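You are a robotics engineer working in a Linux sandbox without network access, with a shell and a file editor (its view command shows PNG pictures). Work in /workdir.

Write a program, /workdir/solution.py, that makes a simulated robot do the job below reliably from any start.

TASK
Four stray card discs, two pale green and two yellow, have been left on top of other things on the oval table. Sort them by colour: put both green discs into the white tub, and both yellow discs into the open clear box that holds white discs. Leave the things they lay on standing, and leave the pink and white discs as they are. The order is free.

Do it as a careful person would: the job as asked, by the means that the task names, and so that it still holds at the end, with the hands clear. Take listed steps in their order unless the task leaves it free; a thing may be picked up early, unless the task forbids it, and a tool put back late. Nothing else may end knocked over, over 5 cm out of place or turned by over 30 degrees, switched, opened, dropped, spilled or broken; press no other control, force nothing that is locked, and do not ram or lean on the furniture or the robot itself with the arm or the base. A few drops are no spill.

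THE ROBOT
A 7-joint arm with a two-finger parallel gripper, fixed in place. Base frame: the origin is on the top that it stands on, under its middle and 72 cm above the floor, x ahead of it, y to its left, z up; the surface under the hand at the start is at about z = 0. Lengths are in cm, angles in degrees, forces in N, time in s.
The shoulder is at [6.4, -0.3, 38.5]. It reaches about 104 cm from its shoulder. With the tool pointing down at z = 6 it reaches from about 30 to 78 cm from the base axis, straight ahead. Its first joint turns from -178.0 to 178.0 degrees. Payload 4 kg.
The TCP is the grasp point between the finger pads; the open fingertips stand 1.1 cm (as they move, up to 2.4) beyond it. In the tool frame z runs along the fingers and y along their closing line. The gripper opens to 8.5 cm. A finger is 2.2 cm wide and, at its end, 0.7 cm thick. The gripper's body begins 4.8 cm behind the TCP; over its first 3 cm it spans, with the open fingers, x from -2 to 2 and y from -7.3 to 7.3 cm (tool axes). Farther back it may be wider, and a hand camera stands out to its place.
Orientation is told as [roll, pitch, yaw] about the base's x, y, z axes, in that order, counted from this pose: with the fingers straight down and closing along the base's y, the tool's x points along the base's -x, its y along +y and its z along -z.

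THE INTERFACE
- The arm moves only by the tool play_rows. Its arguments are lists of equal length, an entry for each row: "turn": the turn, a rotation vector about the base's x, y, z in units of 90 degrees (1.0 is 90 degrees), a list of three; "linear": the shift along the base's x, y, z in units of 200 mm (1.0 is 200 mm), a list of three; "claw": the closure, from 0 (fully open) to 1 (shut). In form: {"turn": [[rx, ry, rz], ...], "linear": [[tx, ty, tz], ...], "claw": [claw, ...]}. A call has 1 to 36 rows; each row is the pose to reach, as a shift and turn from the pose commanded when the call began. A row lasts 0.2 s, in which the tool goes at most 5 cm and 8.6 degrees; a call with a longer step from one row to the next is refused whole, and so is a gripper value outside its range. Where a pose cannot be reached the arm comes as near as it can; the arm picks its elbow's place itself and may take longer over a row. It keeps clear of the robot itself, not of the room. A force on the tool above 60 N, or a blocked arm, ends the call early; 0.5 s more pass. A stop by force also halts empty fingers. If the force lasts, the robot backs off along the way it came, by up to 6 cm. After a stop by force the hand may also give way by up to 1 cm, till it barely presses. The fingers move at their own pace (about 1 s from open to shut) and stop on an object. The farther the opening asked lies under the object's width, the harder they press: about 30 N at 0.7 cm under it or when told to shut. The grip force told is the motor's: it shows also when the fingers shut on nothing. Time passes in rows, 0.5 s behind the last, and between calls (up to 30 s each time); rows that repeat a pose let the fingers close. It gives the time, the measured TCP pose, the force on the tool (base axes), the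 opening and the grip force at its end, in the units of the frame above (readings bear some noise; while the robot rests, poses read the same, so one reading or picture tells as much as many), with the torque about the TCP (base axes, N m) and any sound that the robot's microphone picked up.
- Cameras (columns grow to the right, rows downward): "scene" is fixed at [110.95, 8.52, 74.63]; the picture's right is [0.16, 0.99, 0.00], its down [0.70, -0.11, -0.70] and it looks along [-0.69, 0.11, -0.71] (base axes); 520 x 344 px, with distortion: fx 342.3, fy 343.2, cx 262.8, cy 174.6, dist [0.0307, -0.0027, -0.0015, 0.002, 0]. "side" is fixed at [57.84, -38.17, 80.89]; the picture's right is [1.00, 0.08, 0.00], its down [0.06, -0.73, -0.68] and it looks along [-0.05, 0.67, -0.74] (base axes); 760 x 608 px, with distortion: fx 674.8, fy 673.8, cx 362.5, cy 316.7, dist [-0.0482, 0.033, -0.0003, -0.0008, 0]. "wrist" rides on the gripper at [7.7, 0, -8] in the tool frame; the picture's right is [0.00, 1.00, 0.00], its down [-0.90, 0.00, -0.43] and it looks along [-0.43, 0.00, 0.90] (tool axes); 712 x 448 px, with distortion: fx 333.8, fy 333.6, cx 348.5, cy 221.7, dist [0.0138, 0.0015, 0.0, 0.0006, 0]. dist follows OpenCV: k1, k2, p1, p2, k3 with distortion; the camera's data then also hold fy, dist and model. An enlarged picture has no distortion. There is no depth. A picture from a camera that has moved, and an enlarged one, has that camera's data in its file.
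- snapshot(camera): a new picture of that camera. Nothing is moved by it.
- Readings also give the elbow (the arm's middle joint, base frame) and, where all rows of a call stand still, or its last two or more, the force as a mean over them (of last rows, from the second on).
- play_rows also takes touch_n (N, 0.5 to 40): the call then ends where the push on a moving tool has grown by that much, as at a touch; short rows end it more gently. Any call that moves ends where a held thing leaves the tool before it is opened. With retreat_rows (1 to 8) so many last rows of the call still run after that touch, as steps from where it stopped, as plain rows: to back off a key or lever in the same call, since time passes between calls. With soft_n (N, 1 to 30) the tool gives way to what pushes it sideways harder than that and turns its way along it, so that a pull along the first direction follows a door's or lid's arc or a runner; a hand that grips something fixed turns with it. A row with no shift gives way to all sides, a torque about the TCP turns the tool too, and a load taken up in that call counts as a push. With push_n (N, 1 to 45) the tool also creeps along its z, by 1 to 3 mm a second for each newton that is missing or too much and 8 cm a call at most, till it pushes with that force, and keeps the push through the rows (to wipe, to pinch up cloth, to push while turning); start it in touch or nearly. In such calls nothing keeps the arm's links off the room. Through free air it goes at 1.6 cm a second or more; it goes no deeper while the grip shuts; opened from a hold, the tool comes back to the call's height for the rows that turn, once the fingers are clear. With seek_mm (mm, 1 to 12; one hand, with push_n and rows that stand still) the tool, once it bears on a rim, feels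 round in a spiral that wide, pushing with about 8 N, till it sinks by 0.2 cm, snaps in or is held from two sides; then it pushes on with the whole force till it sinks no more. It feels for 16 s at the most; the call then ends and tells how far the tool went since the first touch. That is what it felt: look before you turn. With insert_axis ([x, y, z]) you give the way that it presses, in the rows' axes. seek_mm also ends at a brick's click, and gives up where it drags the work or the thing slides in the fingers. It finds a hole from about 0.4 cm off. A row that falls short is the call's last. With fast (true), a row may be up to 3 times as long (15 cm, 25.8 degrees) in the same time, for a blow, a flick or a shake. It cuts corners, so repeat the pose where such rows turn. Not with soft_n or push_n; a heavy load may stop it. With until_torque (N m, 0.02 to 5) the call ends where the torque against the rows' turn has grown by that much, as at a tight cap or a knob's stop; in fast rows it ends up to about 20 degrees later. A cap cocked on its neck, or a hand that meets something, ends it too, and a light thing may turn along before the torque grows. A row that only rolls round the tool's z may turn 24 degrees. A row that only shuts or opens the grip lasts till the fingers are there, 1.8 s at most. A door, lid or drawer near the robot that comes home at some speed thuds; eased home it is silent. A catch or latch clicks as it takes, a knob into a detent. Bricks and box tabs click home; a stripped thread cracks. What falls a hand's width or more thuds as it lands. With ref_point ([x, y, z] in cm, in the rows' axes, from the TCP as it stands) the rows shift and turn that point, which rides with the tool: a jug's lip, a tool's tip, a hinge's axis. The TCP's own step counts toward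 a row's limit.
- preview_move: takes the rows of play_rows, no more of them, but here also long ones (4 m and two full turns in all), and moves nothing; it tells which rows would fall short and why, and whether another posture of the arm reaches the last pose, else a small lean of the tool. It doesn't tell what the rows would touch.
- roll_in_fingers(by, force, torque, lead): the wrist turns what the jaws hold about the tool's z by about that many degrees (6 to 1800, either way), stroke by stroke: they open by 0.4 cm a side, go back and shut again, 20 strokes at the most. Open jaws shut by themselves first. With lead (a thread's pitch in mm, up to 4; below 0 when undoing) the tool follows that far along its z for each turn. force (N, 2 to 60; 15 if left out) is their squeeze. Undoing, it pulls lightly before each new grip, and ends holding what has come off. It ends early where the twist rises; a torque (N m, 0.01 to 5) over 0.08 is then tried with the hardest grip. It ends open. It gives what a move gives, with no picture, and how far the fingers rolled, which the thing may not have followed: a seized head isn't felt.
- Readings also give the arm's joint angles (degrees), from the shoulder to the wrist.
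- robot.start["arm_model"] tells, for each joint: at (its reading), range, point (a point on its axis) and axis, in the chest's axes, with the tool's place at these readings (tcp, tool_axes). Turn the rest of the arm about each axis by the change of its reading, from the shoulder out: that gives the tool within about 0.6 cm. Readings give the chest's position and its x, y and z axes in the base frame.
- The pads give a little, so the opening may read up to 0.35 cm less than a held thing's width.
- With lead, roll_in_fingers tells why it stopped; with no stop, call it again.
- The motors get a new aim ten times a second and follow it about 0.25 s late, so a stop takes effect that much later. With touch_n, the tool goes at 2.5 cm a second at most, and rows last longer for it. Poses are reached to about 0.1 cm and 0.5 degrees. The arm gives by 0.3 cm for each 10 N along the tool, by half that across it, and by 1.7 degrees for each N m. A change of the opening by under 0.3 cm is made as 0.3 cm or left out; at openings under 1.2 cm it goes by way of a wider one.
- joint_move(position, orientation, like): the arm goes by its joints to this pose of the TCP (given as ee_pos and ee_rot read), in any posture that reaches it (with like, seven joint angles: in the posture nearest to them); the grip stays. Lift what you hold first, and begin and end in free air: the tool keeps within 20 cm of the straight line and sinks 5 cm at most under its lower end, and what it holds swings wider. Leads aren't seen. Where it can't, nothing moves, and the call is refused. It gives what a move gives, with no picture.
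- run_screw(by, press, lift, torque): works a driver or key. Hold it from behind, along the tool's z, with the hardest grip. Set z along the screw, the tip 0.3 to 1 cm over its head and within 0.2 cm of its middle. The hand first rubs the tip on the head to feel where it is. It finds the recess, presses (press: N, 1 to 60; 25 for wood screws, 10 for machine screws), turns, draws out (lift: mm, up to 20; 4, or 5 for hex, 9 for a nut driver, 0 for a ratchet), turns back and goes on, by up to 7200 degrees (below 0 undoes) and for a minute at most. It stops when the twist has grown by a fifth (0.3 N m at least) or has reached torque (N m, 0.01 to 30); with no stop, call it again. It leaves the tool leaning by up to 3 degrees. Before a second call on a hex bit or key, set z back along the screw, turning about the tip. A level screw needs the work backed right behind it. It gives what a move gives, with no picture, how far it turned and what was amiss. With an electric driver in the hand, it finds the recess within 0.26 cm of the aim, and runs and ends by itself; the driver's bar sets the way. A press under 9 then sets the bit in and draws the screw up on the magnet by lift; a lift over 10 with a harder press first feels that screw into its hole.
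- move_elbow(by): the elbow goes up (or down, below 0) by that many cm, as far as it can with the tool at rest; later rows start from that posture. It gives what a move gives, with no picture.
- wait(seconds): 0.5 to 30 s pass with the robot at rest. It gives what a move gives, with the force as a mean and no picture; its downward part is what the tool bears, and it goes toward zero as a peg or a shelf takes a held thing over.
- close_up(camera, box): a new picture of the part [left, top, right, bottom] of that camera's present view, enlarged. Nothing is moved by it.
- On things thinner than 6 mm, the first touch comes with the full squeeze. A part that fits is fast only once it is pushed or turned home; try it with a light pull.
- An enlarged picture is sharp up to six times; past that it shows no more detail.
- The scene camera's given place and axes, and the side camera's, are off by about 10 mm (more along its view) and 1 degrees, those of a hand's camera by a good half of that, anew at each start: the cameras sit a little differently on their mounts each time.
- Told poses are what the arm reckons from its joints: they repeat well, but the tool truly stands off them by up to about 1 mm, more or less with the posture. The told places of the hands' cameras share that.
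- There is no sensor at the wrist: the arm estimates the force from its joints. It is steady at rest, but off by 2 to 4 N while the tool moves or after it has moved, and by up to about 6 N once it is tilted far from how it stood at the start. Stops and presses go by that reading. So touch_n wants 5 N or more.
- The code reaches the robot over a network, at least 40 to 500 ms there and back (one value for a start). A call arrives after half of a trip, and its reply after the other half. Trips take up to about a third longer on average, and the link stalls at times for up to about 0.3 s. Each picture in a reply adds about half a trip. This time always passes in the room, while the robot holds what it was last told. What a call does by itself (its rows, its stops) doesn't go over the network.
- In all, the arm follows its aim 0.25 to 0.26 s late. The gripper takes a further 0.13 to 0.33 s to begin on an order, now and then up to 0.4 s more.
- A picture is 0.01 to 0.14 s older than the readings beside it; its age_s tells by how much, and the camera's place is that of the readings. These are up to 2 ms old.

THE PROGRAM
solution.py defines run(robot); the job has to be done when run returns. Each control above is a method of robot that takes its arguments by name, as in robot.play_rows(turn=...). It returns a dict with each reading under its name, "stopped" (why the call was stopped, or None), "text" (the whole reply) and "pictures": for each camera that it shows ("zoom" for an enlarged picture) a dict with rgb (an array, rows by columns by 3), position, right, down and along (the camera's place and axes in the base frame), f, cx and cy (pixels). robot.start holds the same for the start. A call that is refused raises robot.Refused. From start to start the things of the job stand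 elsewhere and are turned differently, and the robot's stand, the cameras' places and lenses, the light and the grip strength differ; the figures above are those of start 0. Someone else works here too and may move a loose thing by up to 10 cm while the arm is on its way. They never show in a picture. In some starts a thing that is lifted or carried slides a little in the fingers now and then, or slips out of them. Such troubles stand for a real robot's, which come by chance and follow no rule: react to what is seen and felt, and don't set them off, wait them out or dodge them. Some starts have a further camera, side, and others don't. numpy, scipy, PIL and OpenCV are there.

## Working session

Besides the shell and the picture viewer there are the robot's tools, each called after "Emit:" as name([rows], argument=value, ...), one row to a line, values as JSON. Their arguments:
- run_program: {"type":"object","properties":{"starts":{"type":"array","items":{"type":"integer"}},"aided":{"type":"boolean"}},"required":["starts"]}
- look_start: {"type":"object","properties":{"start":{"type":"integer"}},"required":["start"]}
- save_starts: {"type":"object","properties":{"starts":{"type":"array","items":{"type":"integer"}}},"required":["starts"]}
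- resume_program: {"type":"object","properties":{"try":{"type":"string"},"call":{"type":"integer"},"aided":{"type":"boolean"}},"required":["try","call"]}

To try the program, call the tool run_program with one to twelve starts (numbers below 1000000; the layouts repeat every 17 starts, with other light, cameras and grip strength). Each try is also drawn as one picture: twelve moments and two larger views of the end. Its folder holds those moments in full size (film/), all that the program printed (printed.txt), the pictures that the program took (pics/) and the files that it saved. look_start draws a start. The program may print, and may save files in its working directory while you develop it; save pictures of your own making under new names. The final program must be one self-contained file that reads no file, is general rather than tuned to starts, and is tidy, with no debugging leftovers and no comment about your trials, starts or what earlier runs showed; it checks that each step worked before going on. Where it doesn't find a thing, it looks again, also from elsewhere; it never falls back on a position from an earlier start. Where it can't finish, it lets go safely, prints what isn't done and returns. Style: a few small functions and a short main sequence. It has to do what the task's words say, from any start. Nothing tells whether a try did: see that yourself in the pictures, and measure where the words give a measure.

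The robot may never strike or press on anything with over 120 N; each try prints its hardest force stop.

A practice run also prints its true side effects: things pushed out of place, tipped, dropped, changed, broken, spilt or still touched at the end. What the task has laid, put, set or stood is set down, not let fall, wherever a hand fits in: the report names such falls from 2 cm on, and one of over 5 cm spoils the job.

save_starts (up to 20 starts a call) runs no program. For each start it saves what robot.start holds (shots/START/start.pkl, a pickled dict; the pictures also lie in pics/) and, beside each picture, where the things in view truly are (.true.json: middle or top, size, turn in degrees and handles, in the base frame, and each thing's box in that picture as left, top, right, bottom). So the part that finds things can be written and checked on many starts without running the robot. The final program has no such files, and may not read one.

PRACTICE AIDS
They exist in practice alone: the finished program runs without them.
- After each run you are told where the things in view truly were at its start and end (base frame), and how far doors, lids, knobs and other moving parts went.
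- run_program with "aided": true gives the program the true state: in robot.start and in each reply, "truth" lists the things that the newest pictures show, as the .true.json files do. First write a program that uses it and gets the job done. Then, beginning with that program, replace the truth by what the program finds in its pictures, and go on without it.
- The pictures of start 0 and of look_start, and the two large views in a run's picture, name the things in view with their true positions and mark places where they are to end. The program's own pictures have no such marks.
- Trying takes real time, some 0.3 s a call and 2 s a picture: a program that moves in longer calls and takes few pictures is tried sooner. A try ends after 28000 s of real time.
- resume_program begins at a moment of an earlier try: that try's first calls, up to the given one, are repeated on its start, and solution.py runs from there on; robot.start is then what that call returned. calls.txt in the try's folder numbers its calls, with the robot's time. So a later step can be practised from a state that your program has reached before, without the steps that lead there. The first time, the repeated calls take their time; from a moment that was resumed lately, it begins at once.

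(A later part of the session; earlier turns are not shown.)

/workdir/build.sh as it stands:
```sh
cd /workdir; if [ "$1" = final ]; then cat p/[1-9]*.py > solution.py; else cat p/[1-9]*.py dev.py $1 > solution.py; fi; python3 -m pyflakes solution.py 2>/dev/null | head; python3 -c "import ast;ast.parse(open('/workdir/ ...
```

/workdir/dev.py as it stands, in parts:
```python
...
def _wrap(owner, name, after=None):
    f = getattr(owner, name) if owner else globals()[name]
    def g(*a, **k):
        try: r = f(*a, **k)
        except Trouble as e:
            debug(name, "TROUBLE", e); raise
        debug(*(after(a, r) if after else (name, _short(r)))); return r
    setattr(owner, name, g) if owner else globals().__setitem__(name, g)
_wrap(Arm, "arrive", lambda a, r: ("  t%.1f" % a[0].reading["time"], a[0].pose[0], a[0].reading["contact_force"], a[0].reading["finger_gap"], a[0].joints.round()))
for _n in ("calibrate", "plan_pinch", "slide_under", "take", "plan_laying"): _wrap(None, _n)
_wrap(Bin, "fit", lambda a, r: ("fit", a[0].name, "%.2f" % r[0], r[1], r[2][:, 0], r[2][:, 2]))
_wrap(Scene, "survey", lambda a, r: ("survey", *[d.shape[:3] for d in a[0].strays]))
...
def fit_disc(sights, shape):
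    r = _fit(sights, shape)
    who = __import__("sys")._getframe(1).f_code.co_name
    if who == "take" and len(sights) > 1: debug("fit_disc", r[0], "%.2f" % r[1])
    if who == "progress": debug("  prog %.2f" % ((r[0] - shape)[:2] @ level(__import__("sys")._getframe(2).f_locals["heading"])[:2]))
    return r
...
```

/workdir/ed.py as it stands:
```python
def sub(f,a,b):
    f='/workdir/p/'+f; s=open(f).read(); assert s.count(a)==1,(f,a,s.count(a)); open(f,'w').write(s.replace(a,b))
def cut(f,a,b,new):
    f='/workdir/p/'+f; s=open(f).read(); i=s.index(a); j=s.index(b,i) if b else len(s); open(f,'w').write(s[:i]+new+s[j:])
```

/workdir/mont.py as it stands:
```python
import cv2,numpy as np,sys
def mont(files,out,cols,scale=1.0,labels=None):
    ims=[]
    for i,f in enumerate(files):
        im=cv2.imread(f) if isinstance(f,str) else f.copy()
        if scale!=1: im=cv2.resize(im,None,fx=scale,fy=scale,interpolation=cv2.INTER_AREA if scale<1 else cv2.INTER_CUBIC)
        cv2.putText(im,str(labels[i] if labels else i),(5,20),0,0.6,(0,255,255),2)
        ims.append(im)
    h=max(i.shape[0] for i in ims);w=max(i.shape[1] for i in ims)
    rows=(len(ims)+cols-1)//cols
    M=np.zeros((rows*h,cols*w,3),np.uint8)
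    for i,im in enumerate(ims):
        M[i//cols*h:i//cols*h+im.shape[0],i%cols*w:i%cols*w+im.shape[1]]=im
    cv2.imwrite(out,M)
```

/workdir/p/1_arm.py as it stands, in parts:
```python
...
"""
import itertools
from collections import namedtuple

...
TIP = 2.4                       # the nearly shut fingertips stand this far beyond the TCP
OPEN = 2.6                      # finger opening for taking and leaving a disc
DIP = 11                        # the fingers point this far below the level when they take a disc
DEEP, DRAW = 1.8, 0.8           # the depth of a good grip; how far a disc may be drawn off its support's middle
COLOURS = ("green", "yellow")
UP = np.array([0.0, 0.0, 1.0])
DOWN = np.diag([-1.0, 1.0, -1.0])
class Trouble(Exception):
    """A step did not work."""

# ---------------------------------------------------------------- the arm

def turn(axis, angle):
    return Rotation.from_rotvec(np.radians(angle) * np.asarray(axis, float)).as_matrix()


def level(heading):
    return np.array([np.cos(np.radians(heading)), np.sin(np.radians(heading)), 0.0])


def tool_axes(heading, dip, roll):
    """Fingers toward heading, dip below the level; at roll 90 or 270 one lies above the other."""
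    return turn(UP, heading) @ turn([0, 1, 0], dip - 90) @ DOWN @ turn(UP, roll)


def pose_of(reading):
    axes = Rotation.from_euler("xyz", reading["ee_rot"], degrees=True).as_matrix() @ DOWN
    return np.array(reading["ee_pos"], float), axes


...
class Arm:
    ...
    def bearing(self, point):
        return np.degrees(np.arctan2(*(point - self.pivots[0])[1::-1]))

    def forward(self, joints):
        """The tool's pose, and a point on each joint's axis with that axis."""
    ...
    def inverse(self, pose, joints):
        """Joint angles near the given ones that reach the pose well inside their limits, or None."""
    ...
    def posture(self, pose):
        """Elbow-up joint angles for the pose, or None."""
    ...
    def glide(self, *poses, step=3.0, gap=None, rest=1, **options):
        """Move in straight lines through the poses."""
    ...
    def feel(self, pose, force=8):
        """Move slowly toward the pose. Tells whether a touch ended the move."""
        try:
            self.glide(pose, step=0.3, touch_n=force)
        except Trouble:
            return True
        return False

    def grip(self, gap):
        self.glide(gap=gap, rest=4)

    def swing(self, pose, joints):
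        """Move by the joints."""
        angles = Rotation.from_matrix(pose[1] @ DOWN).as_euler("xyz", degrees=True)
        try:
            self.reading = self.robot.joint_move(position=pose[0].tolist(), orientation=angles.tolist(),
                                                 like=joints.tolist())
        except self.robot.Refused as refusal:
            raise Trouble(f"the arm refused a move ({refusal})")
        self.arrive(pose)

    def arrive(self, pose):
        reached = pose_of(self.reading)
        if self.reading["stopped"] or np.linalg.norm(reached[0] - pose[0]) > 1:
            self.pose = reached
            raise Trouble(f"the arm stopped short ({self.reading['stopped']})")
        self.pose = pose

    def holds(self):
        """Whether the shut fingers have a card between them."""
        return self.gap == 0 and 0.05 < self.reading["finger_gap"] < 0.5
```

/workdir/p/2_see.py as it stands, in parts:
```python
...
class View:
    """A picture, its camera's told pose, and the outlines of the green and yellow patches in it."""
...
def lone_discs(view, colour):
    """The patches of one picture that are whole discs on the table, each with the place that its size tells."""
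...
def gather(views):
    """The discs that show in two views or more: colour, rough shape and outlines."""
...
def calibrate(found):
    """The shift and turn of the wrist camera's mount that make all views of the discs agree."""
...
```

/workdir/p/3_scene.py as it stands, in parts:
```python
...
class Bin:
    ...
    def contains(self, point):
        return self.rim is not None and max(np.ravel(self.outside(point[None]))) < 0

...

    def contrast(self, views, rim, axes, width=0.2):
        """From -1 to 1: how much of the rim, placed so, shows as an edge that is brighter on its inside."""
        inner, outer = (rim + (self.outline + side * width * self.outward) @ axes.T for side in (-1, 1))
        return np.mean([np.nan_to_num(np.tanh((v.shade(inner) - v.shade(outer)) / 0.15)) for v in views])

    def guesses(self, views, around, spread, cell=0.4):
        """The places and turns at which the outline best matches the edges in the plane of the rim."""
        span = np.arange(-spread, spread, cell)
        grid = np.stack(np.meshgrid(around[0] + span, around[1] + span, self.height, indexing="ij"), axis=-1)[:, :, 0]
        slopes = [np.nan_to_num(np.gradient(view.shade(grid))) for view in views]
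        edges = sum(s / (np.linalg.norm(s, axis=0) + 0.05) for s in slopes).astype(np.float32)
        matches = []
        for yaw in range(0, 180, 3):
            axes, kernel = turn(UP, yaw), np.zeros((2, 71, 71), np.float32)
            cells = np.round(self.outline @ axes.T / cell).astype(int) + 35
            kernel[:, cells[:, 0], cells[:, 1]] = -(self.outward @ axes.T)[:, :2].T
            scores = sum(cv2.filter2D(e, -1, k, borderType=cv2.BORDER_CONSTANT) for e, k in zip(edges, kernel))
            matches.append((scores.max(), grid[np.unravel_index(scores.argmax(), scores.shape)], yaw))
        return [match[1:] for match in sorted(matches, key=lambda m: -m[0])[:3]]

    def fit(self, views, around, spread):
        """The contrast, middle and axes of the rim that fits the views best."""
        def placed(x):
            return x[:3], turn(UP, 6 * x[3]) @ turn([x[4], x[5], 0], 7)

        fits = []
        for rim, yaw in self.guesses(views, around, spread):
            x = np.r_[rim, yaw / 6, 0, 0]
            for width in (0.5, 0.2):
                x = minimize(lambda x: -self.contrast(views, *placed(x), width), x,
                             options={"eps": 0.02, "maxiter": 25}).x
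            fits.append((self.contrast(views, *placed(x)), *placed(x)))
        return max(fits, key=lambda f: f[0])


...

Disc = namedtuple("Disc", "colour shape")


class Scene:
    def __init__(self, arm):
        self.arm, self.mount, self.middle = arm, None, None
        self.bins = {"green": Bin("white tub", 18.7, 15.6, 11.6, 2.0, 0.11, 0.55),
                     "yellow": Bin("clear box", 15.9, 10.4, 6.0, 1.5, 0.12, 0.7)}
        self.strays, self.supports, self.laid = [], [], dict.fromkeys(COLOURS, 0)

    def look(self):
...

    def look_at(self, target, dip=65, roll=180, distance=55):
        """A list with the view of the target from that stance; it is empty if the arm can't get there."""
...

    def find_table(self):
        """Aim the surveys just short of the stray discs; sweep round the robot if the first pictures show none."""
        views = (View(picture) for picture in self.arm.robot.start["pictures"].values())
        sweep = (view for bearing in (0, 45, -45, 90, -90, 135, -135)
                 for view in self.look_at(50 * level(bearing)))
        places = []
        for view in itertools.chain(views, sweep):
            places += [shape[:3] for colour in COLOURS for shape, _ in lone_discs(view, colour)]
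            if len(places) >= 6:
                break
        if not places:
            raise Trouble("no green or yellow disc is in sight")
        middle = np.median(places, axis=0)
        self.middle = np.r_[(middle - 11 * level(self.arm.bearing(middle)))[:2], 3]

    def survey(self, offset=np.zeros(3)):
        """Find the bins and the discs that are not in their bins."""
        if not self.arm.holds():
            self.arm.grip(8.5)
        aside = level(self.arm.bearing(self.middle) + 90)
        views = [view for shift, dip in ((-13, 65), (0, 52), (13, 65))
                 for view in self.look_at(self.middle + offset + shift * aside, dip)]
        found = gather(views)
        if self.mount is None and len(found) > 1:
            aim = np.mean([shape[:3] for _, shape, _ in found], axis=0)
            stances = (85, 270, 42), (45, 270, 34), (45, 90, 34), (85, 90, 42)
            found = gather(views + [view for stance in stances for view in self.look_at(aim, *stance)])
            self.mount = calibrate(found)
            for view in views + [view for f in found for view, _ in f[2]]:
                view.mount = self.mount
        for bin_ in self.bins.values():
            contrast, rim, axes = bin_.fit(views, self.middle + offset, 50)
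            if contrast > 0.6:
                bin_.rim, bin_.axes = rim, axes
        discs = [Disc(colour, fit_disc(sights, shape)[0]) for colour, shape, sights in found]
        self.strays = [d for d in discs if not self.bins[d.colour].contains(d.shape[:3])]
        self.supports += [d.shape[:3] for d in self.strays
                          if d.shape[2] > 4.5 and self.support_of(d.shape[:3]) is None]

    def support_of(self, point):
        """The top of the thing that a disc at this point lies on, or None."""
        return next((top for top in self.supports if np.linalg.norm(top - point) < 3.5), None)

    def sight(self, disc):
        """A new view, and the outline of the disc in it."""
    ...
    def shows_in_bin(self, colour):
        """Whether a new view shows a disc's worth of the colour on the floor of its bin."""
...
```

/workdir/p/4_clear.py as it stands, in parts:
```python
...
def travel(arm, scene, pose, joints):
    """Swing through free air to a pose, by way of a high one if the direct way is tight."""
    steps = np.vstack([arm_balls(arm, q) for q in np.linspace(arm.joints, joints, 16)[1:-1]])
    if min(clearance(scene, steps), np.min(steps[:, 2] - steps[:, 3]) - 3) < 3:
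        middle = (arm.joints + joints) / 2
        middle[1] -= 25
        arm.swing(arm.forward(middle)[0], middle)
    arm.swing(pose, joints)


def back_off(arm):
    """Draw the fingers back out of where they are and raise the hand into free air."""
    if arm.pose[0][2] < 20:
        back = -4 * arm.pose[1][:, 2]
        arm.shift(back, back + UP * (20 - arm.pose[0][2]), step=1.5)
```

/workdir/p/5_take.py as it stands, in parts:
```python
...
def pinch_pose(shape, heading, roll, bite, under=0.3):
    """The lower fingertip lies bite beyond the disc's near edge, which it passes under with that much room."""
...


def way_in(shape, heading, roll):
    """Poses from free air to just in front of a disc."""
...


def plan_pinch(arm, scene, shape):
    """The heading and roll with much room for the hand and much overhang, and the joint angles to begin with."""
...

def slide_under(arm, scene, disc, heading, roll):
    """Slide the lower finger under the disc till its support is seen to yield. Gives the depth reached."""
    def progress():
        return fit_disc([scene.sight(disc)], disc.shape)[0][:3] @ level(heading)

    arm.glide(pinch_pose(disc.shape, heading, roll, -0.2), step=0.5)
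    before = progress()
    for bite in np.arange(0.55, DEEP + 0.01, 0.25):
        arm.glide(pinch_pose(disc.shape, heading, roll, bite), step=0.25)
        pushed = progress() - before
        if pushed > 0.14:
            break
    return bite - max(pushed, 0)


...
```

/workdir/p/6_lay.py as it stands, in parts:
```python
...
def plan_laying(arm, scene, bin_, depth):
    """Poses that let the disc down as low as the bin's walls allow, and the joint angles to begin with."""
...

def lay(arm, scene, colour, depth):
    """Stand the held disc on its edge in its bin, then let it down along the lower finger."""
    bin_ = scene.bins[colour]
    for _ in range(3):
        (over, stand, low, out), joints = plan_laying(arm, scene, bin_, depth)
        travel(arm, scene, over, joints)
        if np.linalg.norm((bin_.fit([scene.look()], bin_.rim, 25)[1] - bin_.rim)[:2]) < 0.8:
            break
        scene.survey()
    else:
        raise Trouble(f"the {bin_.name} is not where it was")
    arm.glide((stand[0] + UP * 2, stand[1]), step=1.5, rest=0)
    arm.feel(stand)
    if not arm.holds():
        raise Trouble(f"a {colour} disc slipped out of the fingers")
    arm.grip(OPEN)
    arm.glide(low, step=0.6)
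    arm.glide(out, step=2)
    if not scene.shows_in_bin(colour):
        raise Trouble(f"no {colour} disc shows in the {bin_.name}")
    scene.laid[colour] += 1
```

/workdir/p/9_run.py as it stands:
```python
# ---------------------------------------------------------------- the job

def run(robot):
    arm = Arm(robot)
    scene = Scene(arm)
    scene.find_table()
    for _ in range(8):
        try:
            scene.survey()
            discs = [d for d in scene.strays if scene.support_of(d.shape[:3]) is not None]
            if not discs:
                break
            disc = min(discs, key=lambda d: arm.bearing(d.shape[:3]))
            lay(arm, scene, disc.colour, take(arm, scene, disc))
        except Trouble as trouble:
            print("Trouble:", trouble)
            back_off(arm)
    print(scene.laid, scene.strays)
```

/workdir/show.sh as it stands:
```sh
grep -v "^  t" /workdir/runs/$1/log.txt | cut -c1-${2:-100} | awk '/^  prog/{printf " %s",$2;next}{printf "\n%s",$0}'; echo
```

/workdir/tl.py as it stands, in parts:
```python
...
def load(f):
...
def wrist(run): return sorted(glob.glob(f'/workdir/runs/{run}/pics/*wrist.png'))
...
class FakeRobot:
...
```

```bash
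cd /workdir && python3 - <<'E'
from ed import *
sub('1_arm.py','DEEP, DRAW = 1.8, 0.8 ','DEEP, DRAW = 1.8, 0.7 ')
cut('1_arm.py','    def swing(','    def arrive(','''    def swing(self, joints, pose=None, splits=2):
        """Move by the joints; in halves where the whole way is refused."""
        pose = pose or self.forward(joints)[0]
        angles = Rotation.from_matrix(pose[1] @ DOWN).as_euler("xyz", degrees=True)
        try:
            self.reading = self.robot.joint_move(position=pose[0].tolist(), orientation=angles.tolist(),
                                                 like=joints.tolist())
        except self.robot.Refused as refusal:
            if not splits:
                raise Trouble(f"the arm refused a move ({refusal})")
            self.swing((self.joints + joints) / 2, None, splits - 1)
            self.swing(joints, pose, splits - 1)
        self.arrive(pose)

''')
sub('4_clear.py','''        arm.swing(arm.forward(middle)[0], middle)
    arm.swing(pose, joints)''','''        arm.swing(middle)
    arm.swing(joints, pose)''')
cut('4_clear.py','def back_off(',None,'''def back_off(arm):
    """Draw the fingers back out of where they are and raise the hand into free air."""
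    with contextlib.suppress(Trouble):
        if arm.pose[0][2] < 17:
            back = -4 * arm.pose[1][:, 2]
            arm.shift(back, back + UP * (20 - arm.pose[0][2]), step=1.5)

''')
sub('1_arm.py','import itertools\n','import contextlib\nimport itertools\n')
cut('3_scene.py','    def fit(self','\n# ------','''    def locate(self, views, around):
        """Fit the rim to the views. Tells whether it showed clearly."""
        def placed(x):
            return x[:3], turn(UP, 6 * x[3]) @ turn([x[4], x[5], 0], 7)

        fits = []
        for rim, yaw in self.guesses(views, around):
            x = np.r_[rim, yaw / 6, 0, 0]
            for width in (0.5, 0.2):
                x = minimize(lambda x: -self.contrast(views, *placed(x), width), x,
                             options={"eps": 0.02, "maxiter": 25}).x
            fits.append((self.contrast(views, *placed(x), 0.2), *placed(x)))
        contrast, rim, axes = max(fits, key=lambda f: f[0])
        if contrast > 0.6:
            self.rim, self.axes = rim, axes
        return contrast > 0.6

    def in_place(self, view):
        """Whether the view shows the rim best where it was found."""
        contrast, shift = max((self.contrast([view], self.rim + [x, y, 0], self.axes, 0.3), np.hypot(x, y))
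                              for x, y in itertools.product(np.arange(-4, 4.1, 0.4), repeat=2))
        return contrast > 0.35 and shift < 0.9

''')
sub('3_scene.py','axes, width=0.2):','axes, width):')
sub('3_scene.py','around, spread, cell=0.4):','around, spread=50, cell=0.4):')
cut('3_scene.py','    def find_table(','    def support_of(','''    def find_table(self):
        """A point just short of the stray discs. Sweeps round the robot if the first pictures show too little."""
        views = (View(picture) for picture in self.arm.robot.start["pictures"].values())
        sweep = (view for bearing in (0, 45, -45, 90, -90, 135, -135) for view in self.look_at(50 * level(bearing)))
        places = []
        for view in itertools.chain(views, sweep):
            places += [shape[:3] for colour in COLOURS for shape, _ in lone_discs(view, colour)]
            if len(places) >= 6:
                break
        if not places:
            raise Trouble("no green or yellow disc is in sight")
        middle = np.median(places, axis=0)
        return np.r_[(middle - 11 * level(self.arm.bearing(middle)))[:2], 3]

    def adjust_camera(self, views):
        """Look at the discs from further sides and work out how the wrist camera sits on its mount."""
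        found = gather(views)
        if len(found) > 1:
            aim = np.mean([shape[:3] for _, shape, _ in found], axis=0)
            stances = (85, 270, 42), (45, 270, 34), (45, 90, 34), (85, 90, 42)
            views += [view for stance in stances for view in self.look_at(aim, *stance)]
            self.mount = calibrate(gather(views))
            for view in views:
                view.mount = self.mount

    def survey(self):
        """Find the bins and the discs that are not in them; look from elsewhere while something is missing."""
        if not self.arm.holds():
            self.arm.grip(8.5)
        if self.middle is None:
            self.middle = self.find_table()
        frame, views, lost = turn(UP, self.arm.bearing(self.middle)), [], self.bins.values()
        for ahead, aside in (0, 0), (0, 20), (0, -20), (15, 0), (-15, 0):
            new = [view for shift, dip in ((-13, 65), (0, 52), (13, 65))
                   for view in self.look_at(self.middle + frame @ [ahead, aside + shift, 0], dip)]
            views += new
            if self.mount is None:
                self.adjust_camera(views)
            lost = [bin_ for bin_ in lost if not (new and bin_.locate(new, self.middle))]
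            discs = [Disc(colour, fit_disc(sights, shape)[0]) for colour, shape, sights in gather(views)]
            self.strays = [d for d in discs if not self.bins[d.colour].contains(d.shape[:3])]
            self.supports += [d.shape[:3] for d in self.strays
                              if d.shape[2] > 4.5 and self.support_of(d.shape[:3]) is None]
            if not lost and len(self.strays) + self.arm.holds() >= sum(self.wanted.values()):
                break

''')
sub('3_scene.py','self.strays, self.supports, self.laid = [], [], dict.fromkeys(COLOURS, 0)','self.strays, self.supports, self.wanted = [], [], dict.fromkeys(COLOURS, 2)')
cut('5_take.py','def slide_under(',None,'''def slide_under(arm, scene, disc, heading, roll, free):
    """Slide the lower finger under the disc, past the free depth, till the support is seen to yield."""
    def progress(bite):
        arm.glide(pinch_pose(disc.shape, heading, roll, bite), step=0.3)
        return fit_disc([scene.sight(disc)], disc.shape)[0][:3] @ level(heading)

    before = progress(free - 0.2)
    for bite in np.arange(min(free + 0.2, DEEP), DEEP + 0.01, 0.2):
        pushed = progress(bite) - before
        if pushed > 0.14:
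            break
    return bite - max(pushed, 0)


def pinch(arm, scene, disc, heading, roll, free):
    """Come up to the disc, measuring it anew, and shut the fingers on it. Gives it and the grip's depth."""
    sights = []
    for stage in (1, 2):
        arm.glide(way_in(disc.shape, heading, roll)[stage], step=1.5)
        sights.append(scene.sight(disc))
        disc = disc._replace(shape=fit_disc(sights, disc.shape)[0])
    depth = slide_under(arm, scene, disc, heading, roll, free)
    arm.grip(0)
    if not arm.holds():
        arm.grip(OPEN)
        raise Trouble(f"the fingers missed a {disc.colour} disc")
    return disc, depth


def take(arm, scene, disc):
    """Pinch the disc's overhang, draw it out for a deeper grip if need be, and lift it."""
    heading, roll, joints = plan_pinch(arm, scene, disc.shape)
    support, ahead = scene.support_of(disc.shape[:3]), level(heading)
    arm.grip(OPEN)
    travel(arm, scene, way_in(disc.shape, heading, roll)[0], joints)
    scene.sight(disc)
    disc, depth = pinch(arm, scene, disc, heading, roll, 0.2)
    draw = min(DEEP + 0.1 - depth, DRAW - (support - disc.shape[:3]) @ ahead)
    if draw > 0.4:
        arm.shift(UP * 0.7, UP * 0.7 - ahead * draw, UP * 0.35 - ahead * draw, step=0.3)
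        arm.grip(OPEN)
        arm.shift(-UP * 0.4, -UP * 0.4 - 2 * arm.pose[1][:, 2], step=0.5)
        drawn = disc._replace(shape=disc.shape - np.r_[ahead * draw, 0, 0])
        disc, depth = pinch(arm, scene, drawn, heading, roll, depth + draw - 0.2)
    scene.held = Hold(disc.colour, depth, arm.pose, arm.joints)
    arm.shift(UP * 0.7, UP * 1.4, UP * (18 - arm.pose[0][2]), step=1.5)


def put_back(arm, scene):
    """Return the held disc to where it was taken from."""
    place, axes = scene.held.pose
    above = np.r_[place[:2], 18], axes
    travel(arm, scene, above, arm.inverse(above, scene.held.joints))
    arm.glide((place + UP * 2, axes), step=1.5)
    arm.feel((place + UP * 0.35, axes))
    arm.grip(OPEN)
    arm.shift(-UP * 0.4, step=0.5)

''')
sub('3_scene.py','''Disc = namedtuple("Disc", "colour shape")
''','''Disc = namedtuple("Disc", "colour shape")
Hold = namedtuple("Hold", "colour depth pose joints")
''')
sub('3_scene.py','self.arm, self.mount, self.middle = arm, None, None','self.arm, self.mount, self.middle, self.held = arm, None, None, None')
cut('6_lay.py','def lay(',None,'''def lay(arm, scene):
    """Stand the held disc on its edge in its bin, then let it down along the lower finger."""
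    colour, bin_ = scene.held.colour, scene.bins[scene.held.colour]
    (over, stand, low, out), joints = plan_laying(arm, scene, bin_, scene.held.depth)
    travel(arm, scene, over, joints)
    if not bin_.in_place(scene.look()):
        raise Trouble(f"the {bin_.name} is no longer where it was")
    arm.glide((stand[0] + UP * 2, stand[1]), step=1.5, rest=0)
    arm.feel(stand)
    if not arm.holds():
        raise Trouble(f"a {colour} disc slipped out of the fingers")
    arm.grip(OPEN)
    arm.glide(low, step=0.6)
    arm.glide(out, step=2)
    if not scene.shows_in_bin(colour):
        raise Trouble(f"no {colour} disc shows in the {bin_.name}")
    scene.wanted[colour] -= 1

''')
open('/workdir/p/9_run.py','w').write('''
# ---------------------------------------------------------------- the job

def next_disc(arm, scene):
    """The rightmost of the stray discs whose bin has been found, or None."""
    discs = [d for d in scene.strays if scene.bins[d.colour].rim is not None
             and scene.support_of(d.shape[:3]) is not None]
    return min(discs, key=lambda d: arm.bearing(d.shape[:3]), default=None)


def finish(arm, scene):
    """Leave the hand empty and clear, and tell what is not done."""
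    if arm.holds():
        with contextlib.suppress(Trouble):
            put_back(arm, scene)
        back_off(arm)
    for colour, count in scene.wanted.items():
        if count > 0:
            print(f"Not done: {count} {colour} disc(s) not laid in the {scene.bins[colour].name}.")


def run(robot):
    arm = Arm(robot)
    scene = Scene(arm)
    for _ in range(12):
        try:
            scene.survey()
            if not arm.holds():
                disc = next_disc(arm, scene)
                if disc is None:
                    break
                take(arm, scene, disc)
            lay(arm, scene)
        except Trouble as trouble:
            print(f"Trouble: {trouble}.")
            back_off(arm)
    finish(arm, scene)
''')
s=open('/workdir/dev.py').read()
s=s.replace('''_wrap(Bin, "fit", lambda a, r: ("fit", a[0].name, "%.2f" % r[0], r[1], r[2][:, 0], r[2][:, 2]))''','''_wrap(Bin, "locate", lambda a, r: ("  locate" if r else "LOCATE", a[0].name, r, a[0].rim))
_wrap(Bin, "in_place")''').replace('who == "take"','who == "pinch"').replace('"take", "plan_laying")','"take")').replace('_getframe(2).f_locals["heading"]','_getframe(1).f_locals["heading"]')
open('/workdir/dev.py','w').write(s)
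E
sh build.sh; cat > tv10.py <<'E'
from tl import *
for run in ('012_start4','012_start8','013_start7','013_start8','012_start12'):
    s=int(run.split('start')[1]); fs=wrist(run); V=[View(load(f)) for f in fs[1:8]]; m=calibrate(gather(V))
    for v in V: v.mount=m
    arm=Arm(FakeRobot(s)); sc=Scene(arm)
    for b in sc.bins.values():
        b.locate(V[:3],np.array([52,28,3.])); out=[]
        for f in fs[8:]:
            d=json.load(open(f[:-4]+'.json')); p=np.array(d['position'])
            if np.linalg.norm(p[:2]-b.rim[:2])<17 and 26<p[2]<36:
                v=View(load(f),m)
                c,sh=max((b.contrast([v], b.rim + [x, y, 0], b.axes, 0.3), np.hypot(x, y)) for x, y in itertools.product(np.arange(-4, 4.1, 0.4), repeat=2))
                out.append('%.2f/%.1f'%(c,sh))
        print(run,b.name,out)
E
python3 tv10.py
```

```text
784 solution.py
012_start4 white tub ['0.60/0.0', '0.59/0.0', '0.70/0.0', '0.59/0.4']
012_start4 clear box ['0.74/0.0', '0.78/0.0', '0.75/0.0', '0.77/0.0']
012_start8 white tub ['0.74/0.0', '0.68/0.0']
012_start8 clear box ['0.76/0.0', '0.80/0.0', '0.79/0.0', '0.79/0.0']
013_start7 white tub ['0.66/0.0', '0.65/0.0', '0.77/0.0', '0.75/0.4']
013_start7 clear box ['0.92/0.0', '0.96/0.0', '0.83/0.0', '0.88/0.0']
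013_start8 white tub []
013_start8 clear box ['0.84/0.0', '0.92/0.4', '0.97/0.4']
012_start12 white tub ['0.68/0.0', '0.68/0.0', '0.69/0.0', '0.66/0.0']
012_start12 clear box ['0.84/0.0', '0.88/0.0', '0.82/0.0', '0.88/0.0']
```

Emit:
run_program(starts=[13,14,15,16,17,18], aided=true)

```text
start 13: the program ran to its end; ended at 340 s after 199 calls; force stops 0; side effects: none; picture: runs/014_start13/film.png
truly, at the start (base frame, cm): card disc middle [75.7, 19.1, 6.3], turned -45.0 degrees; purple-seal clip box middle [56.7, -4.9, 3.4], turned -39.0 degrees; card disc middle [64.7, 24.4, 7.1], turned -45.0 degrees; card disc middle [56.2, 32.2, 6.7], turned -45.0 degrees; storage tub middle [29.8, 41.1, 5.8], turned -32.0 degrees; card disc middle [53.4, 44.2, 9.8], turned -45.0 degrees; glue stick cap middle [53.4, 44.2, 8.3], turned -45.0 degrees; card disc middle [29.3, 37.8, 0.4], turned 134.0 degrees; card disc middle [34.8, 25.8, 0.1], turned -43.0 degrees; card disc middle [38.9, 27.7, 0.2], turned -109.0 degrees; card disc middle [27.9, 24.7, 0.1], turned -118.0 degrees; card disc middle [33.3, 20.2, 0.3], turned 13.0 degrees; card disc middle [37.8, 20.1, 0.6], turned -29.0 degrees; card disc middle [30.2, 46.0, 0.4], turned 140.0 degrees; card disc middle [40.3, 21.9, 0.2], turned 115.0 degrees; card disc middle [37.4, 18.4, 0.5], turned 176.0 degrees
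truly, at the end (base frame, cm): card disc middle [55.6, -3.1, 1.2], turned 76.0 degrees; purple-seal clip box middle [56.7, -4.8, 3.4], turned -39.0 degrees; card disc middle [58.9, -5.8, 1.3], turned -133.0 degrees; card disc middle [30.4, 42.9, 0.5], turned -70.0 degrees; storage tub middle [29.8, 41.1, 5.8], turned -32.0 degrees; card disc middle [30.2, 43.0, 0.7], turned 125.0 degrees
truly, parts that move: dial turns from 0 (shut) to 355 (open) degrees: 0 at the start, 0 to 0.8 on the way, 0.8 at the end; purple lid two-dot clip turns from 90 (shut) to 0 (open) degrees: -5 at the start, -5 to -5 on the way, -5 at the end; purple lid one-dot clip turns from 90 (shut) to 0 (open) degrees: -4 at the start, -4 to -4 on the way, -4 at the end; purple lid four-dot clip turns from 90 (shut) to 0 (open) degrees: 6 at the start, 6 to 6 on the way, 6 at the end; purple lid three-dot clip turns from 90 (shut) to 0 (open) degrees: 12 at the start, 12 to 12 on the way, 12 at the end

start 14: the program ran to its end; ended at 425 s after 200 calls; force stops 0; side effects: card disc was let fall 2 cm into its place; picture: runs/014_start14/film.png
truly, at the start (base frame, cm): card disc middle [72.1, 22.7, 6.3], turned -45.0 degrees; purple-seal clip box middle [53.2, -1.3, 3.4], turned -39.0 degrees; card disc middle [61.2, 28.0, 7.1], turned -45.0 degrees; card disc middle [52.7, 35.7, 6.7], turned -45.0 degrees; storage tub middle [26.2, 44.6, 5.8], turned -32.0 degrees; card disc middle [49.8, 47.7, 9.8], turned -45.0 degrees; card disc middle [55.3, -2.4, 1.1], turned -150.0 degrees; card disc middle [55.3, -2.5, 0.9], turned 30.0 degrees; card disc middle [55.4, -2.4, 0.7], turned 50.0 degrees; card disc middle [47.4, 11.3, 0.1], turned 36.0 degrees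; card disc middle [49.7, 11.7, 0.2], turned 63.0 degrees; card disc middle [40.8, 13.0, 0.7], turned -178.0 degrees; card disc middle [41.3, 13.1, 0.6], turned -75.0 degrees; purple lid three-dot clip middle [60.1, 1.9, 0.6], turned to 12.0 degrees (shut 90.0, open 0.0); card disc middle [39.0, 13.9, 0.7], turned 123.0 degrees; card disc middle [34.3, 7.1, 0.1], turned 137.0 degrees
truly, at the end (base frame, cm): card disc middle [54.7, -1.7, 1.2], turned -126.0 degrees; purple-seal clip box middle [53.2, -1.3, 3.4], turned -39.0 degrees; card disc middle [52.0, 0.5, 1.3], turned 76.0 degrees; card disc middle [27.9, 47.0, 0.5], turned 128.0 degrees; storage tub middle [26.2, 44.6, 5.8], turned -32.0 degrees; card disc middle [26.6, 46.4, 0.7], turned 127.0 degrees
truly, parts that move: purple lid three-dot clip turns from 90 (shut) to 0 (open) degrees: 12 at the start, 12 to 12 on the way, 12 at the end; dial turns from 0 (shut) to 355 (open) degrees: 0 at the start, 0 to 1.1 on the way, 1 at the end; purple lid two-dot clip turns from 90 (shut) to 0 (open) degrees: -5 at the start, -5 to -5 on the way, -5 at the end; purple lid one-dot clip turns from 90 (shut) to 0 (open) degrees: -4 at the start, -4 to -4 on the way, -4 at the end; purple lid four-dot clip turns from 90 (shut) to 0 (open) degrees: 6 at the start, 6 to 6 on the way, 6 at the end

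start 15: the program ran to its end; ended at 334 s after 198 calls; force stops 0; side effects: none; picture: runs/014_start15/film.png
truly, at the start (base frame, cm): card disc middle [75.7, 19.1, 6.3], turned -45.0 degrees; purple-seal clip box middle [56.7, -4.9, 3.4], turned -39.0 degrees; card disc middle [64.7, 24.4, 7.1], turned -45.0 degrees; card disc middle [56.2, 32.2, 6.7], turned -45.0 degrees; storage tub middle [29.8, 41.1, 5.8], turned -32.0 degrees; card disc middle [53.4, 44.2, 9.8], turned -45.0 degrees; card disc middle [29.3, 37.8, 0.4], turned 134.0 degrees; card disc middle [30.2, 46.0, 0.4], turned 140.0 degrees; card disc middle [38.9, 27.7, 0.2], turned -109.0 degrees; card disc middle [34.8, 25.8, 0.1], turned -43.0 degrees; card disc middle [27.9, 24.7, 0.1], turned -118.0 degrees; glue stick middle [53.4, 44.2, 4.5], turned -45.0 degrees; card disc middle [33.3, 20.2, 0.3], turned 13.0 degrees; card disc middle [37.8, 20.1, 0.6], turned -29.0 degrees; card disc middle [40.3, 21.9, 0.2], turned 115.0 degrees; card disc middle [27.5, 18.9, 0.3], turned 55.0 degrees
truly, at the end (base frame, cm): card disc middle [55.6, -3.1, 1.1], turned 94.0 degrees; purple-seal clip box middle [56.7, -4.8, 3.4], turned -39.0 degrees; card disc middle [55.6, -3.1, 1.2], turned 77.0 degrees; card disc middle [30.6, 42.9, 0.5], turned -70.0 degrees; storage tub middle [29.8, 41.1, 5.8], turned -32.0 degrees; card disc middle [30.2, 42.9, 0.7], turned 125.0 degrees
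truly, parts that move: dial turns from 0 (shut) to 355 (open) degrees: 0 at the start, 0 to 0.8 on the way, 0.8 at the end; purple lid two-dot clip turns from 90 (shut) to 0 (open) degrees: -5 at the start, -5 to -5 on the way, -5 at the end; purple lid one-dot clip turns from 90 (shut) to 0 (open) degrees: -4 at the start, -4 to -4 on the way, -4 at the end; purple lid four-dot clip turns from 90 (shut) to 0 (open) degrees: 6 at the start, 6 to 6 on the way, 6 at the end; purple lid three-dot clip turns from 90 (shut) to 0 (open) degrees: 12 at the start, 12 to 12 on the way, 12 at the end

start 16: the program ran to its end; ended at 334 s after 194 calls; force stops 0; side effects: none; picture: runs/014_start16/film.png
truly, at the start (base frame, cm): card disc middle [75.7, 19.1, 6.3], turned -45.0 degrees; purple-seal clip box middle [56.7, -4.9, 3.4], turned -39.0 degrees; card disc middle [64.7, 24.4, 7.1], turned -45.0 degrees; card disc middle [56.2, 32.2, 6.7], turned -45.0 degrees; storage tub middle [29.8, 41.1, 5.8], turned -32.0 degrees; card disc middle [53.4, 44.2, 9.8], turned -45.0 degrees; card disc middle [40.5, 16.3, 0.5], turned 33.0 degrees; card disc middle [46.5, 14.1, 0.3], turned 47.0 degrees; card disc middle [42.6, 10.4, 0.7], turned 123.0 degrees; card disc middle [44.4, 9.5, 0.7], turned -178.0 degrees; card disc middle [41.3, 13.1, 0.3], turned -49.0 degrees; card disc middle [48.6, 18.9, 0.2], turned -82.0 degrees; card disc middle [44.9, 9.6, 0.6], turned -75.0 degrees; card disc middle [49.2, 15.6, 0.1], turned -180.0 degrees; card disc middle [37.8, 20.1, 0.6], turned -29.0 degrees; card disc middle [37.4, 18.4, 0.5], turned 176.0 degrees
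truly, at the end (base frame, cm): card disc middle [57.9, -5.0, 1.2], turned -131.0 degrees; purple-seal clip box middle [56.7, -4.8, 3.4], turned -39.0 degrees; card disc middle [58.6, -5.5, 1.3], turned -142.0 degrees; card disc middle [30.6, 43.3, 0.5], turned -69.0 degrees; storage tub middle [29.8, 41.1, 5.8], turned -32.0 degrees; card disc middle [30.9, 43.6, 0.7], turned 141.0 degrees
truly, parts that move: dial turns from 0 (shut) to 355 (open) degrees: 0 at the start, 0 to 0.2 on the way, 0.1 at the end; purple lid two-dot clip turns from 90 (shut) to 0 (open) degrees: -5 at the start, -5 to -5 on the way, -5 at the end; purple lid one-dot clip turns from 90 (shut) to 0 (open) degrees: -4 at the start, -4 to -4 on the way, -4 at the end; purple lid four-dot clip turns from 90 (shut) to 0 (open) degrees: 6 at the start, 6 to 6 on the way, 6 at the end; purple lid three-dot clip turns from 90 (shut) to 0 (open) degrees: 12 at the start, 12 to 12 on the way, 12 at the end

start 17: the program ran to its end; ended at 449 s after 235 calls; force stops 0; side effects: none; picture: runs/014_start17/film.png
truly, at the start (base frame, cm): card disc middle [79.2, 22.7, 6.3], turned -45.0 degrees; purple-seal clip box middle [60.3, -1.3, 3.4], turned -39.0 degrees; card disc middle [68.2, 28.0, 7.1], turned -45.0 degrees; card disc middle [59.7, 35.7, 6.7], turned -45.0 degrees; storage tub middle [33.3, 44.6, 5.8], turned -32.0 degrees; card disc middle [56.9, 47.8, 9.8], turned -45.0 degrees; card disc middle [62.4, -2.4, 1.1], turned -150.0 degrees; card disc middle [62.4, -2.5, 0.9], turned 30.0 degrees; card disc middle [62.4, -2.4, 0.7], turned 50.0 degrees; purple lid three-dot clip middle [67.2, 1.9, 0.6], turned to 12.0 degrees (shut 90.0, open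 0.0); card disc middle [41.4, 7.1, 0.1], turned 137.0 degrees; card disc middle [54.5, 11.3, 0.1], turned 36.0 degrees; card disc middle [56.7, 11.7, 0.2], turned 63.0 degrees; card disc middle [47.9, 13.0, 0.7], turned -178.0 degrees; card disc middle [37.8, 7.1, 0.3], turned -47.0 degrees; card disc middle [48.4, 13.1, 0.6], turned -75.0 degrees
truly, at the end (base frame, cm): card disc middle [59.0, 0.5, 1.1], turned 88.0 degrees; purple-seal clip box middle [60.3, -1.3, 3.4], turned -39.0 degrees; card disc middle [59.0, 0.6, 1.2], turned 77.0 degrees; card disc middle [33.7, 46.3, 0.5], turned -62.0 degrees; storage tub middle [33.3, 44.6, 5.8], turned -32.0 degrees; card disc middle [33.7, 46.3, 0.7], turned 126.0 degrees; glue stick cap middle [56.9, 47.8, 8.3], turned -45.0 degrees
truly, parts that move: purple lid three-dot clip turns from 90 (shut) to 0 (open) degrees: 12 at the start, 12 to 12 on the way, 12 at the end; dial turns from 0 (shut) to 355 (open) degrees: 0 at the start, 0 to 0.9 on the way, 0.9 at the end; purple lid two-dot clip turns from 90 (shut) to 0 (open) degrees: -5 at the start, -5 to -5 on the way, -5 at the end; purple lid one-dot clip turns from 90 (shut) to 0 (open) degrees: -4 at the start, -4 to -4 on the way, -4 at the end; purple lid four-dot clip turns from 90 (shut) to 0 (open) degrees: 6 at the start, 6 to 6 on the way, 6 at the end
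Trouble: the arm stopped short (stopped in row 6: the held thing left the tool; the commanded pose is now the measured one).

start 18: the program ran to its end; ended at 397 s after 229 calls; force stops 0; side effects: none; picture: runs/014_start18/film.png
truly, at the start (base frame, cm): card disc middle [72.1, 22.7, 6.3], turned -45.0 degrees; purple-seal clip box middle [53.2, -1.3, 3.4], turned -39.0 degrees; card disc middle [61.2, 28.0, 7.1], turned -45.0 degrees; card disc middle [52.7, 35.7, 6.7], turned -45.0 degrees; storage tub middle [26.2, 44.6, 5.8], turned -32.0 degrees; card disc middle [49.8, 47.7, 9.8], turned -45.0 degrees; card disc middle [34.2, 23.6, 0.6], turned -29.0 degrees; card disc middle [33.9, 22.0, 0.5], turned 176.0 degrees; card disc middle [36.8, 25.5, 0.2], turned 115.0 degrees; card disc middle [37.0, 19.8, 0.5], turned 33.0 degrees; card disc middle [29.8, 23.8, 0.3], turned 13.0 degrees; card disc middle [35.3, 31.3, 0.2], turned -109.0 degrees; glue stick cap middle [49.8, 47.7, 8.3], turned -45.0 degrees; card disc middle [31.3, 29.4, 0.1], turned -43.0 degrees; card disc middle [29.5, 17.7, 0.6], turned -32.0 degrees; card disc middle [33.6, 17.4, 0.2], turned 179.0 degrees
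truly, at the end (base frame, cm): card disc middle [51.0, 0.7, 1.0], turned 80.0 degrees; purple-seal clip box middle [53.2, -1.3, 3.4], turned -39.0 degrees; card disc middle [51.0, 1.1, 1.1], turned 89.0 degrees; card disc middle [26.9, 46.4, 0.5], turned -69.0 degrees; storage tub middle [26.2, 44.6, 5.8], turned -32.0 degrees; card disc middle [26.5, 46.5, 0.7], turned 128.0 degrees
truly, parts that move: dial turns from 0 (shut) to 355 (open) degrees: 0 at the start, 0 to 0.6 on the way, 0.5 at the end; purple lid two-dot clip turns from 90 (shut) to 0 (open) degrees: -5 at the start, -5 to -5 on the way, -5 at the end; purple lid one-dot clip turns from 90 (shut) to 0 (open) degrees: -4 at the start, -4 to -4 on the way, -4 at the end; purple lid four-dot clip turns from 90 (shut) to 0 (open) degrees: 6 at the start, 6 to 6 on the way, 6 at the end; purple lid three-dot clip turns from 90 (shut) to 0 (open) degrees: 12 at the start, 12 to 12 on the way, 12 at the end
Trouble: the arm stopped short (stopped in row 7: the held thing left the tool; the commanded pose is now the measured one).
```

```bash
cd /workdir; for s in 17 18; do sh show.sh 014_start$s 110 | grep -v "locate\|^TRUTH\|in_place\|shows_in\|feel" | cut -c1-130; done
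```

```text
calibrate [ 0.36  0.51 -1.8   0.   -0.   -0.  ]
survey [56.8  47.9   9.91] [59.67 35.86  6.78] [79.14 22.82  6.35] [68.17 28.09  7.16]
plan_pinch (27.32 90 [  2.45  50.84 -17.81  86.98  13.84  -4.75  95.24])
fit_disc [79.24 22.7   6.36  0.    0.  ] 1.00 0.09 0.07 0.12
slide_under 0.60
fit_disc [78.78 22.47  6.4   0.    0.  ] 1.00 0.10
slide_under 1.31
take None
survey [56.8  47.94  9.85] [59.67 35.91  6.74] [68.16 28.12  7.11]
plan_pinch (24.33 90 [ 24.03  40.69  -0.17 106.42   0.16 -17.1   90.03])
fit_disc [68.26 27.98  7.15  0.   -0.  ] 1.00 0.06
slide_under 0.27
fit_disc [67.65 27.82  7.18 -0.01 -0.01] 1.00 0.22 0.21
slide_under 1.13
arrive TROUBLE the arm stopped short (stopped in row 6: the held thing left the tool; the commanded pose is no
take TROUBLE the arm stopped short (stopped in row 6: the held thing left the tool; the commanded pose is now 
survey [56.8  47.92  9.86] [59.65 35.89  6.76] [68.69 28.35  7.13]
plan_pinch (34.32 90 [  8.16  43.08 -16.35 103.69  13.98 -14.1   93.93])
fit_disc [68.76 28.24  7.19  0.    0.  ] 1.00 0.07
slide_under 0.28
fit_disc [67.94 27.65  7.18 -0.14 -0.1 ] 0.99 0.11
slide_under 1.38
take None
survey [56.8  47.88  9.94] [59.65 35.88  6.83]
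plan_pinch (43.76 90 [ 17.14  40.08 -15.4  112.25  13.81 -19.88  93.96])
fit_disc [59.72 35.78  6.81  0.   -0.  ] 1.00 0.08 0.06
slide_under 0.53
fit_disc [59.54 35.53  6.77 -0.   -0.  ] 1.00 0.00
slide_under 1.21
take None
survey [56.8  47.91  9.87]
plan_pinch (53.32 270 [ 26.11  41.13 -18.36 100.68  13.98  -8.87 -86.25])
fit_disc [56.89 47.65  9.98  0.    0.  ] 0.99 0.22 0.17 0.19 0.20 0.17 0.20 0.21 0.22 0.25
slide_under 1.77
take None
survey

calibrate [-0.52  0.83  0.37  0.    0.   -0.  ]
survey [49.71 47.8   9.9 ] [52.56 35.82  6.8 ] [72.02 22.78  6.3 ] [61.05 28.07  7.14]
plan_pinch (29.05 90 [  3.28  44.83 -16.15 101.73  13.87 -13.88  94.26])
fit_disc [72.12 22.67  6.3   0.    0.01] 0.99 0.15 0.15 0.15
slide_under 0.69
fit_disc [71.86 22.44  6.29  0.    0.01] 1.00 0.11
slide_under 1.33
take None
survey [49.7  47.83  9.89] [52.54 35.85  6.8 ] [61.04 28.09  7.14]
plan_pinch (37.05 90 [  9.82  37.74 -15.23 117.41  13.89 -22.78  93.93])
fit_disc [61.2  27.98  7.08  0.    0.01] 1.00 0.09 0.16
slide_under 0.28
fit_disc [60.9  27.68  7.1   0.    0.01] 1.00 0.11
slide_under 0.97
take None
survey [49.7  47.79  9.92] [52.54 35.83  6.81]
plan_pinch (57.59 90 [  4.01  40.37 -29.42 119.55  27.8  -20.34  97.66])
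fit_disc [52.63 35.73  6.69  0.    0.01] 1.00 0.20 0.17
slide_under 0.43
fit_disc [52.37 35.26  6.72  0.    0.01] 1.00 0.20 0.22
slide_under 1.13
arrive TROUBLE the arm stopped short (stopped in row 7: the held thing left the tool; the commanded pose is no
take TROUBLE the arm stopped short (stopped in row 7: the held thing left the tool; the commanded pose is now 
survey [49.72 47.77  9.91] [51.98 34.76  6.8 ]
plan_pinch (57.10 90 [  3.18  39.62 -29.09 121.56  27.81 -21.72  97.8 ])
fit_disc [52.06 34.72  6.7   0.    0.01] 1.00 0.14 0.13 0.12 0.16 0.14 0.15 0.14 0.14 0.17
slide_under 1.77
take None
survey [49.7  47.78  9.93]
plan_pinch (57.56 270 [ 29.31  36.65 -17.75 110.74  14.41 -14.69 -87.03])
fit_disc [49.8  47.79  9.85  0.    0.01] 1.00 0.12 0.10 0.10 0.11 0.12 0.10 0.12 0.12 0.12
slide_under 1.80
take None
survey
```

```bash
cd /workdir; ls runs/012_start8 runs/008_start12; grep -n -i "left the tool\|stop" runs/012_start8/calls.txt runs/008_start12/calls.txt runs/008_start8/calls.txt | cut -c1-250 | head; sed -n 125,150p runs/012_start8/calls.txt | cut -c1-110; python3 - <<'E'
from tl import *
import os
ims=[]
for r in ('008_start8','008_start12','012_start8'):
    fs=sorted(glob.glob(f'runs/{r}/film/*')); print(len(fs),fs[-3:])
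E
```

```text
runs/008_start12:
calls.txt
film
film.png
log.txt
pics
printed.txt
solution.py

runs/012_start8:
calls.txt
film
film.png
log.txt
pics
printed.txt
solution.py
125 249.4 s play_rows
126 249.6 s snapshot
127 252.0 s play_rows
128 254.4 s play_rows
129 256.3 s play_rows
130 259.0 s play_rows
131 269.0 s joint_move
132 269.2 s snapshot
133 271.5 s joint_move
134 271.7 s snapshot
135 273.9 s joint_move
136 274.1 s snapshot
137 279.3 s play_rows
138 284.4 s joint_move
139 284.6 s snapshot
140 287.4 s play_rows
141 287.6 s snapshot
142 289.5 s play_rows
143 289.7 s snapshot
144 291.1 s play_rows
145 291.3 s snapshot
146 293.1 s play_rows
147 293.3 s snapshot
148 294.7 s play_rows
149 294.9 s snapshot
150 297.4 s play_rows
12 ['runs/008_start8/film/09_168s.png', 'runs/008_start8/film/10_181s.png', 'runs/008_start8/film/11_203s.png']
12 ['runs/008_start12/film/09_151s.png', 'runs/008_start12/film/10_172s.png', 'runs/008_start12/film/11_193s.png']
12 ['runs/012_start8/film/09_249s.png', 'runs/012_start8/film/10_316s.png', 'runs/012_start8/film/11_356s.png']
```

```bash
cd /workdir; cat mont.py; python3 - <<'E'
from tl import *
a=[cv2.imread(f) for f in ('runs/008_start8/film/11_203s.png','runs/008_start12/film/11_193s.png','runs/012_start8/film/11_356s.png')]
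print(a[0].shape)
fs=wrist('012_start8')
cv2.imwrite('m1.png',np.vstack([np.hstack([cv2.resize(x,(520,344)) for x in a[:2]]),np.hstack([cv2.resize(a[2],(520,344)),cv2.resize(cv2.imread(fs[-2]),(520,344))])]))
E
```

```text
import cv2,numpy as np,sys
def mont(files,out,cols,scale=1.0,labels=None):
    ims=[]
    for i,f in enumerate(files):
        im=cv2.imread(f) if isinstance(f,str) else f.copy()
        if scale!=1: im=cv2.resize(im,None,fx=scale,fy=scale,interpolation=cv2.INTER_AREA if scale<1 else cv2.INTER_CUBIC)
        cv2.putText(im,str(labels[i] if labels else i),(5,20),0,0.6,(0,255,255),2)
        ims.append(im)
    h=max(i.shape[0] for i in ims);w=max(i.shape[1] for i in ims)
    rows=(len(ims)+cols-1)//cols
    M=np.zeros((rows*h,cols*w,3),np.uint8)
    for i,im in enumerate(ims):
        M[i//cols*h:i//cols*h+im.shape[0],i%cols*w:i%cols*w+im.shape[1]]=im
    cv2.imwrite(out,M)
(400, 640, 3)
```

View /workdir/m1.png

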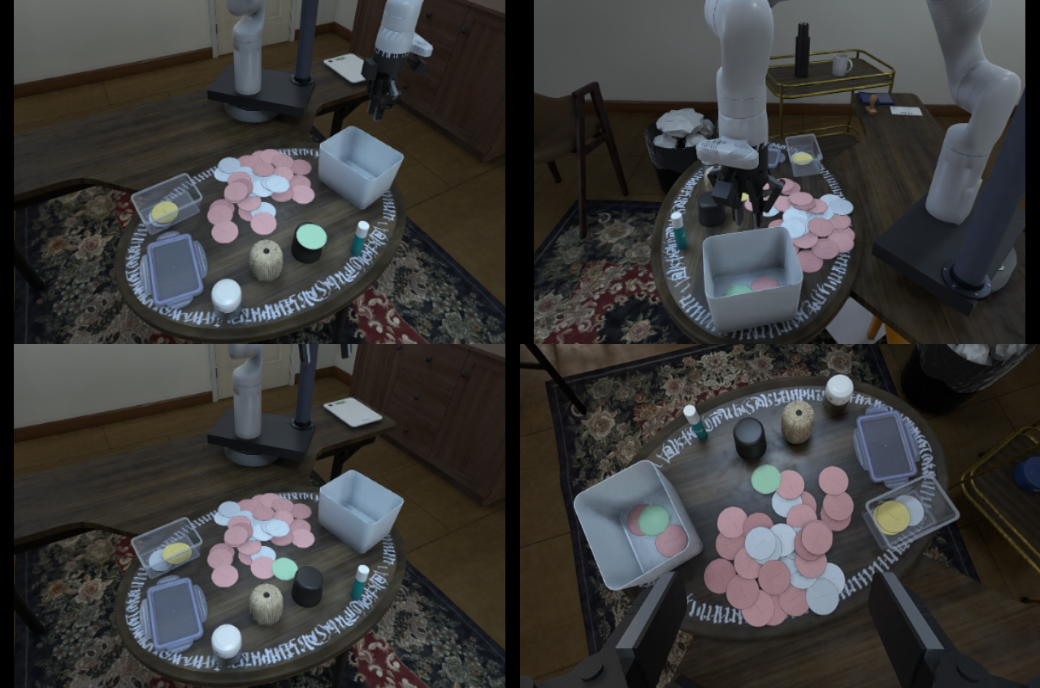

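```bash
cd /workdir; cat > x0.py <<'E'

def tip_pose(point, heading, dip, roll, gap):
    axes = tool_axes(heading, dip, roll)
    return point - axes[:, 2] * TIP + np.cross(axes[:, 2], level(heading + 90)) * gap / 2, axes
def truth(arm, near, cam="wrist", tag=""):
    r = arm.robot.snapshot(camera=cam)
    ds = sorted([t for t in r["truth"] if t["name"] == "card disc"], key=lambda t: np.linalg.norm(np.array(t["centre"]) - near))
    print(tag, arm.pose[0], arm.reading["contact_force"], arm.reading["finger_gap"], [(t["centre"], t.get("tilt")) for t in ds[:2]])
    return np.array(ds[0]["centre"], float)
def setup(robot, pk=None):
    arm = Arm(robot); scene = Scene(arm)
    sh = np.array([-3.5, -3.55, 0])
    scene.supports = list(np.array([[56.9,47.8,9.86],[59.7,35.7,6.76],[68.2,28,7.16],[79.2,22.7,6.36]]) + sh)
    b=scene.bins['green']; b.rim,b.axes=np.array([33.3,44.6,11.6])+sh,turn(UP,57)
    b=scene.bins['yellow']; b.rim,b.axes=np.array([60.45,-1.1,6.4])+sh,turn([-.84,.54,0],5.5)@turn(UP,-39)
    return arm, scene
E
cat > e5.py <<'E'
def run(robot):
    print(list(robot.start))
    arm, scene = setup(robot)
    p = np.array([51, 25.6, 0.4]); arm.grip(0)
    pose = tip_pose(p + UP * 15, 30, 90, 90, 0)
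    travel(arm, scene, pose, arm.posture(pose))
    p = truth(arm, p)
    arm.glide(tip_pose(p + UP * 1.0, 30, 90, 90, 0), step=2)
    print(arm.feel(tip_pose(p - UP * 1.0, 30, 90, 90, 0), 6)); truth(arm, p, tag="touch")
    goal = np.array([47, 34, 0.0])
    for i in range(2):
        d = (goal - p) * [1, 1, 0] / 2
        try: arm.shift(d, step=0.6, push_n=6)
        except Trouble as e: print(e)
        arm.pose = pose_of(arm.reading)
        truth(arm, arm.pose[0] - UP * 2.4, tag="drag")
    arm.shift(UP * 5)
    truth(arm, goal, tag="up")
E
sh build.sh "x0.py e5.py"
```

```text
818 solution.py
```

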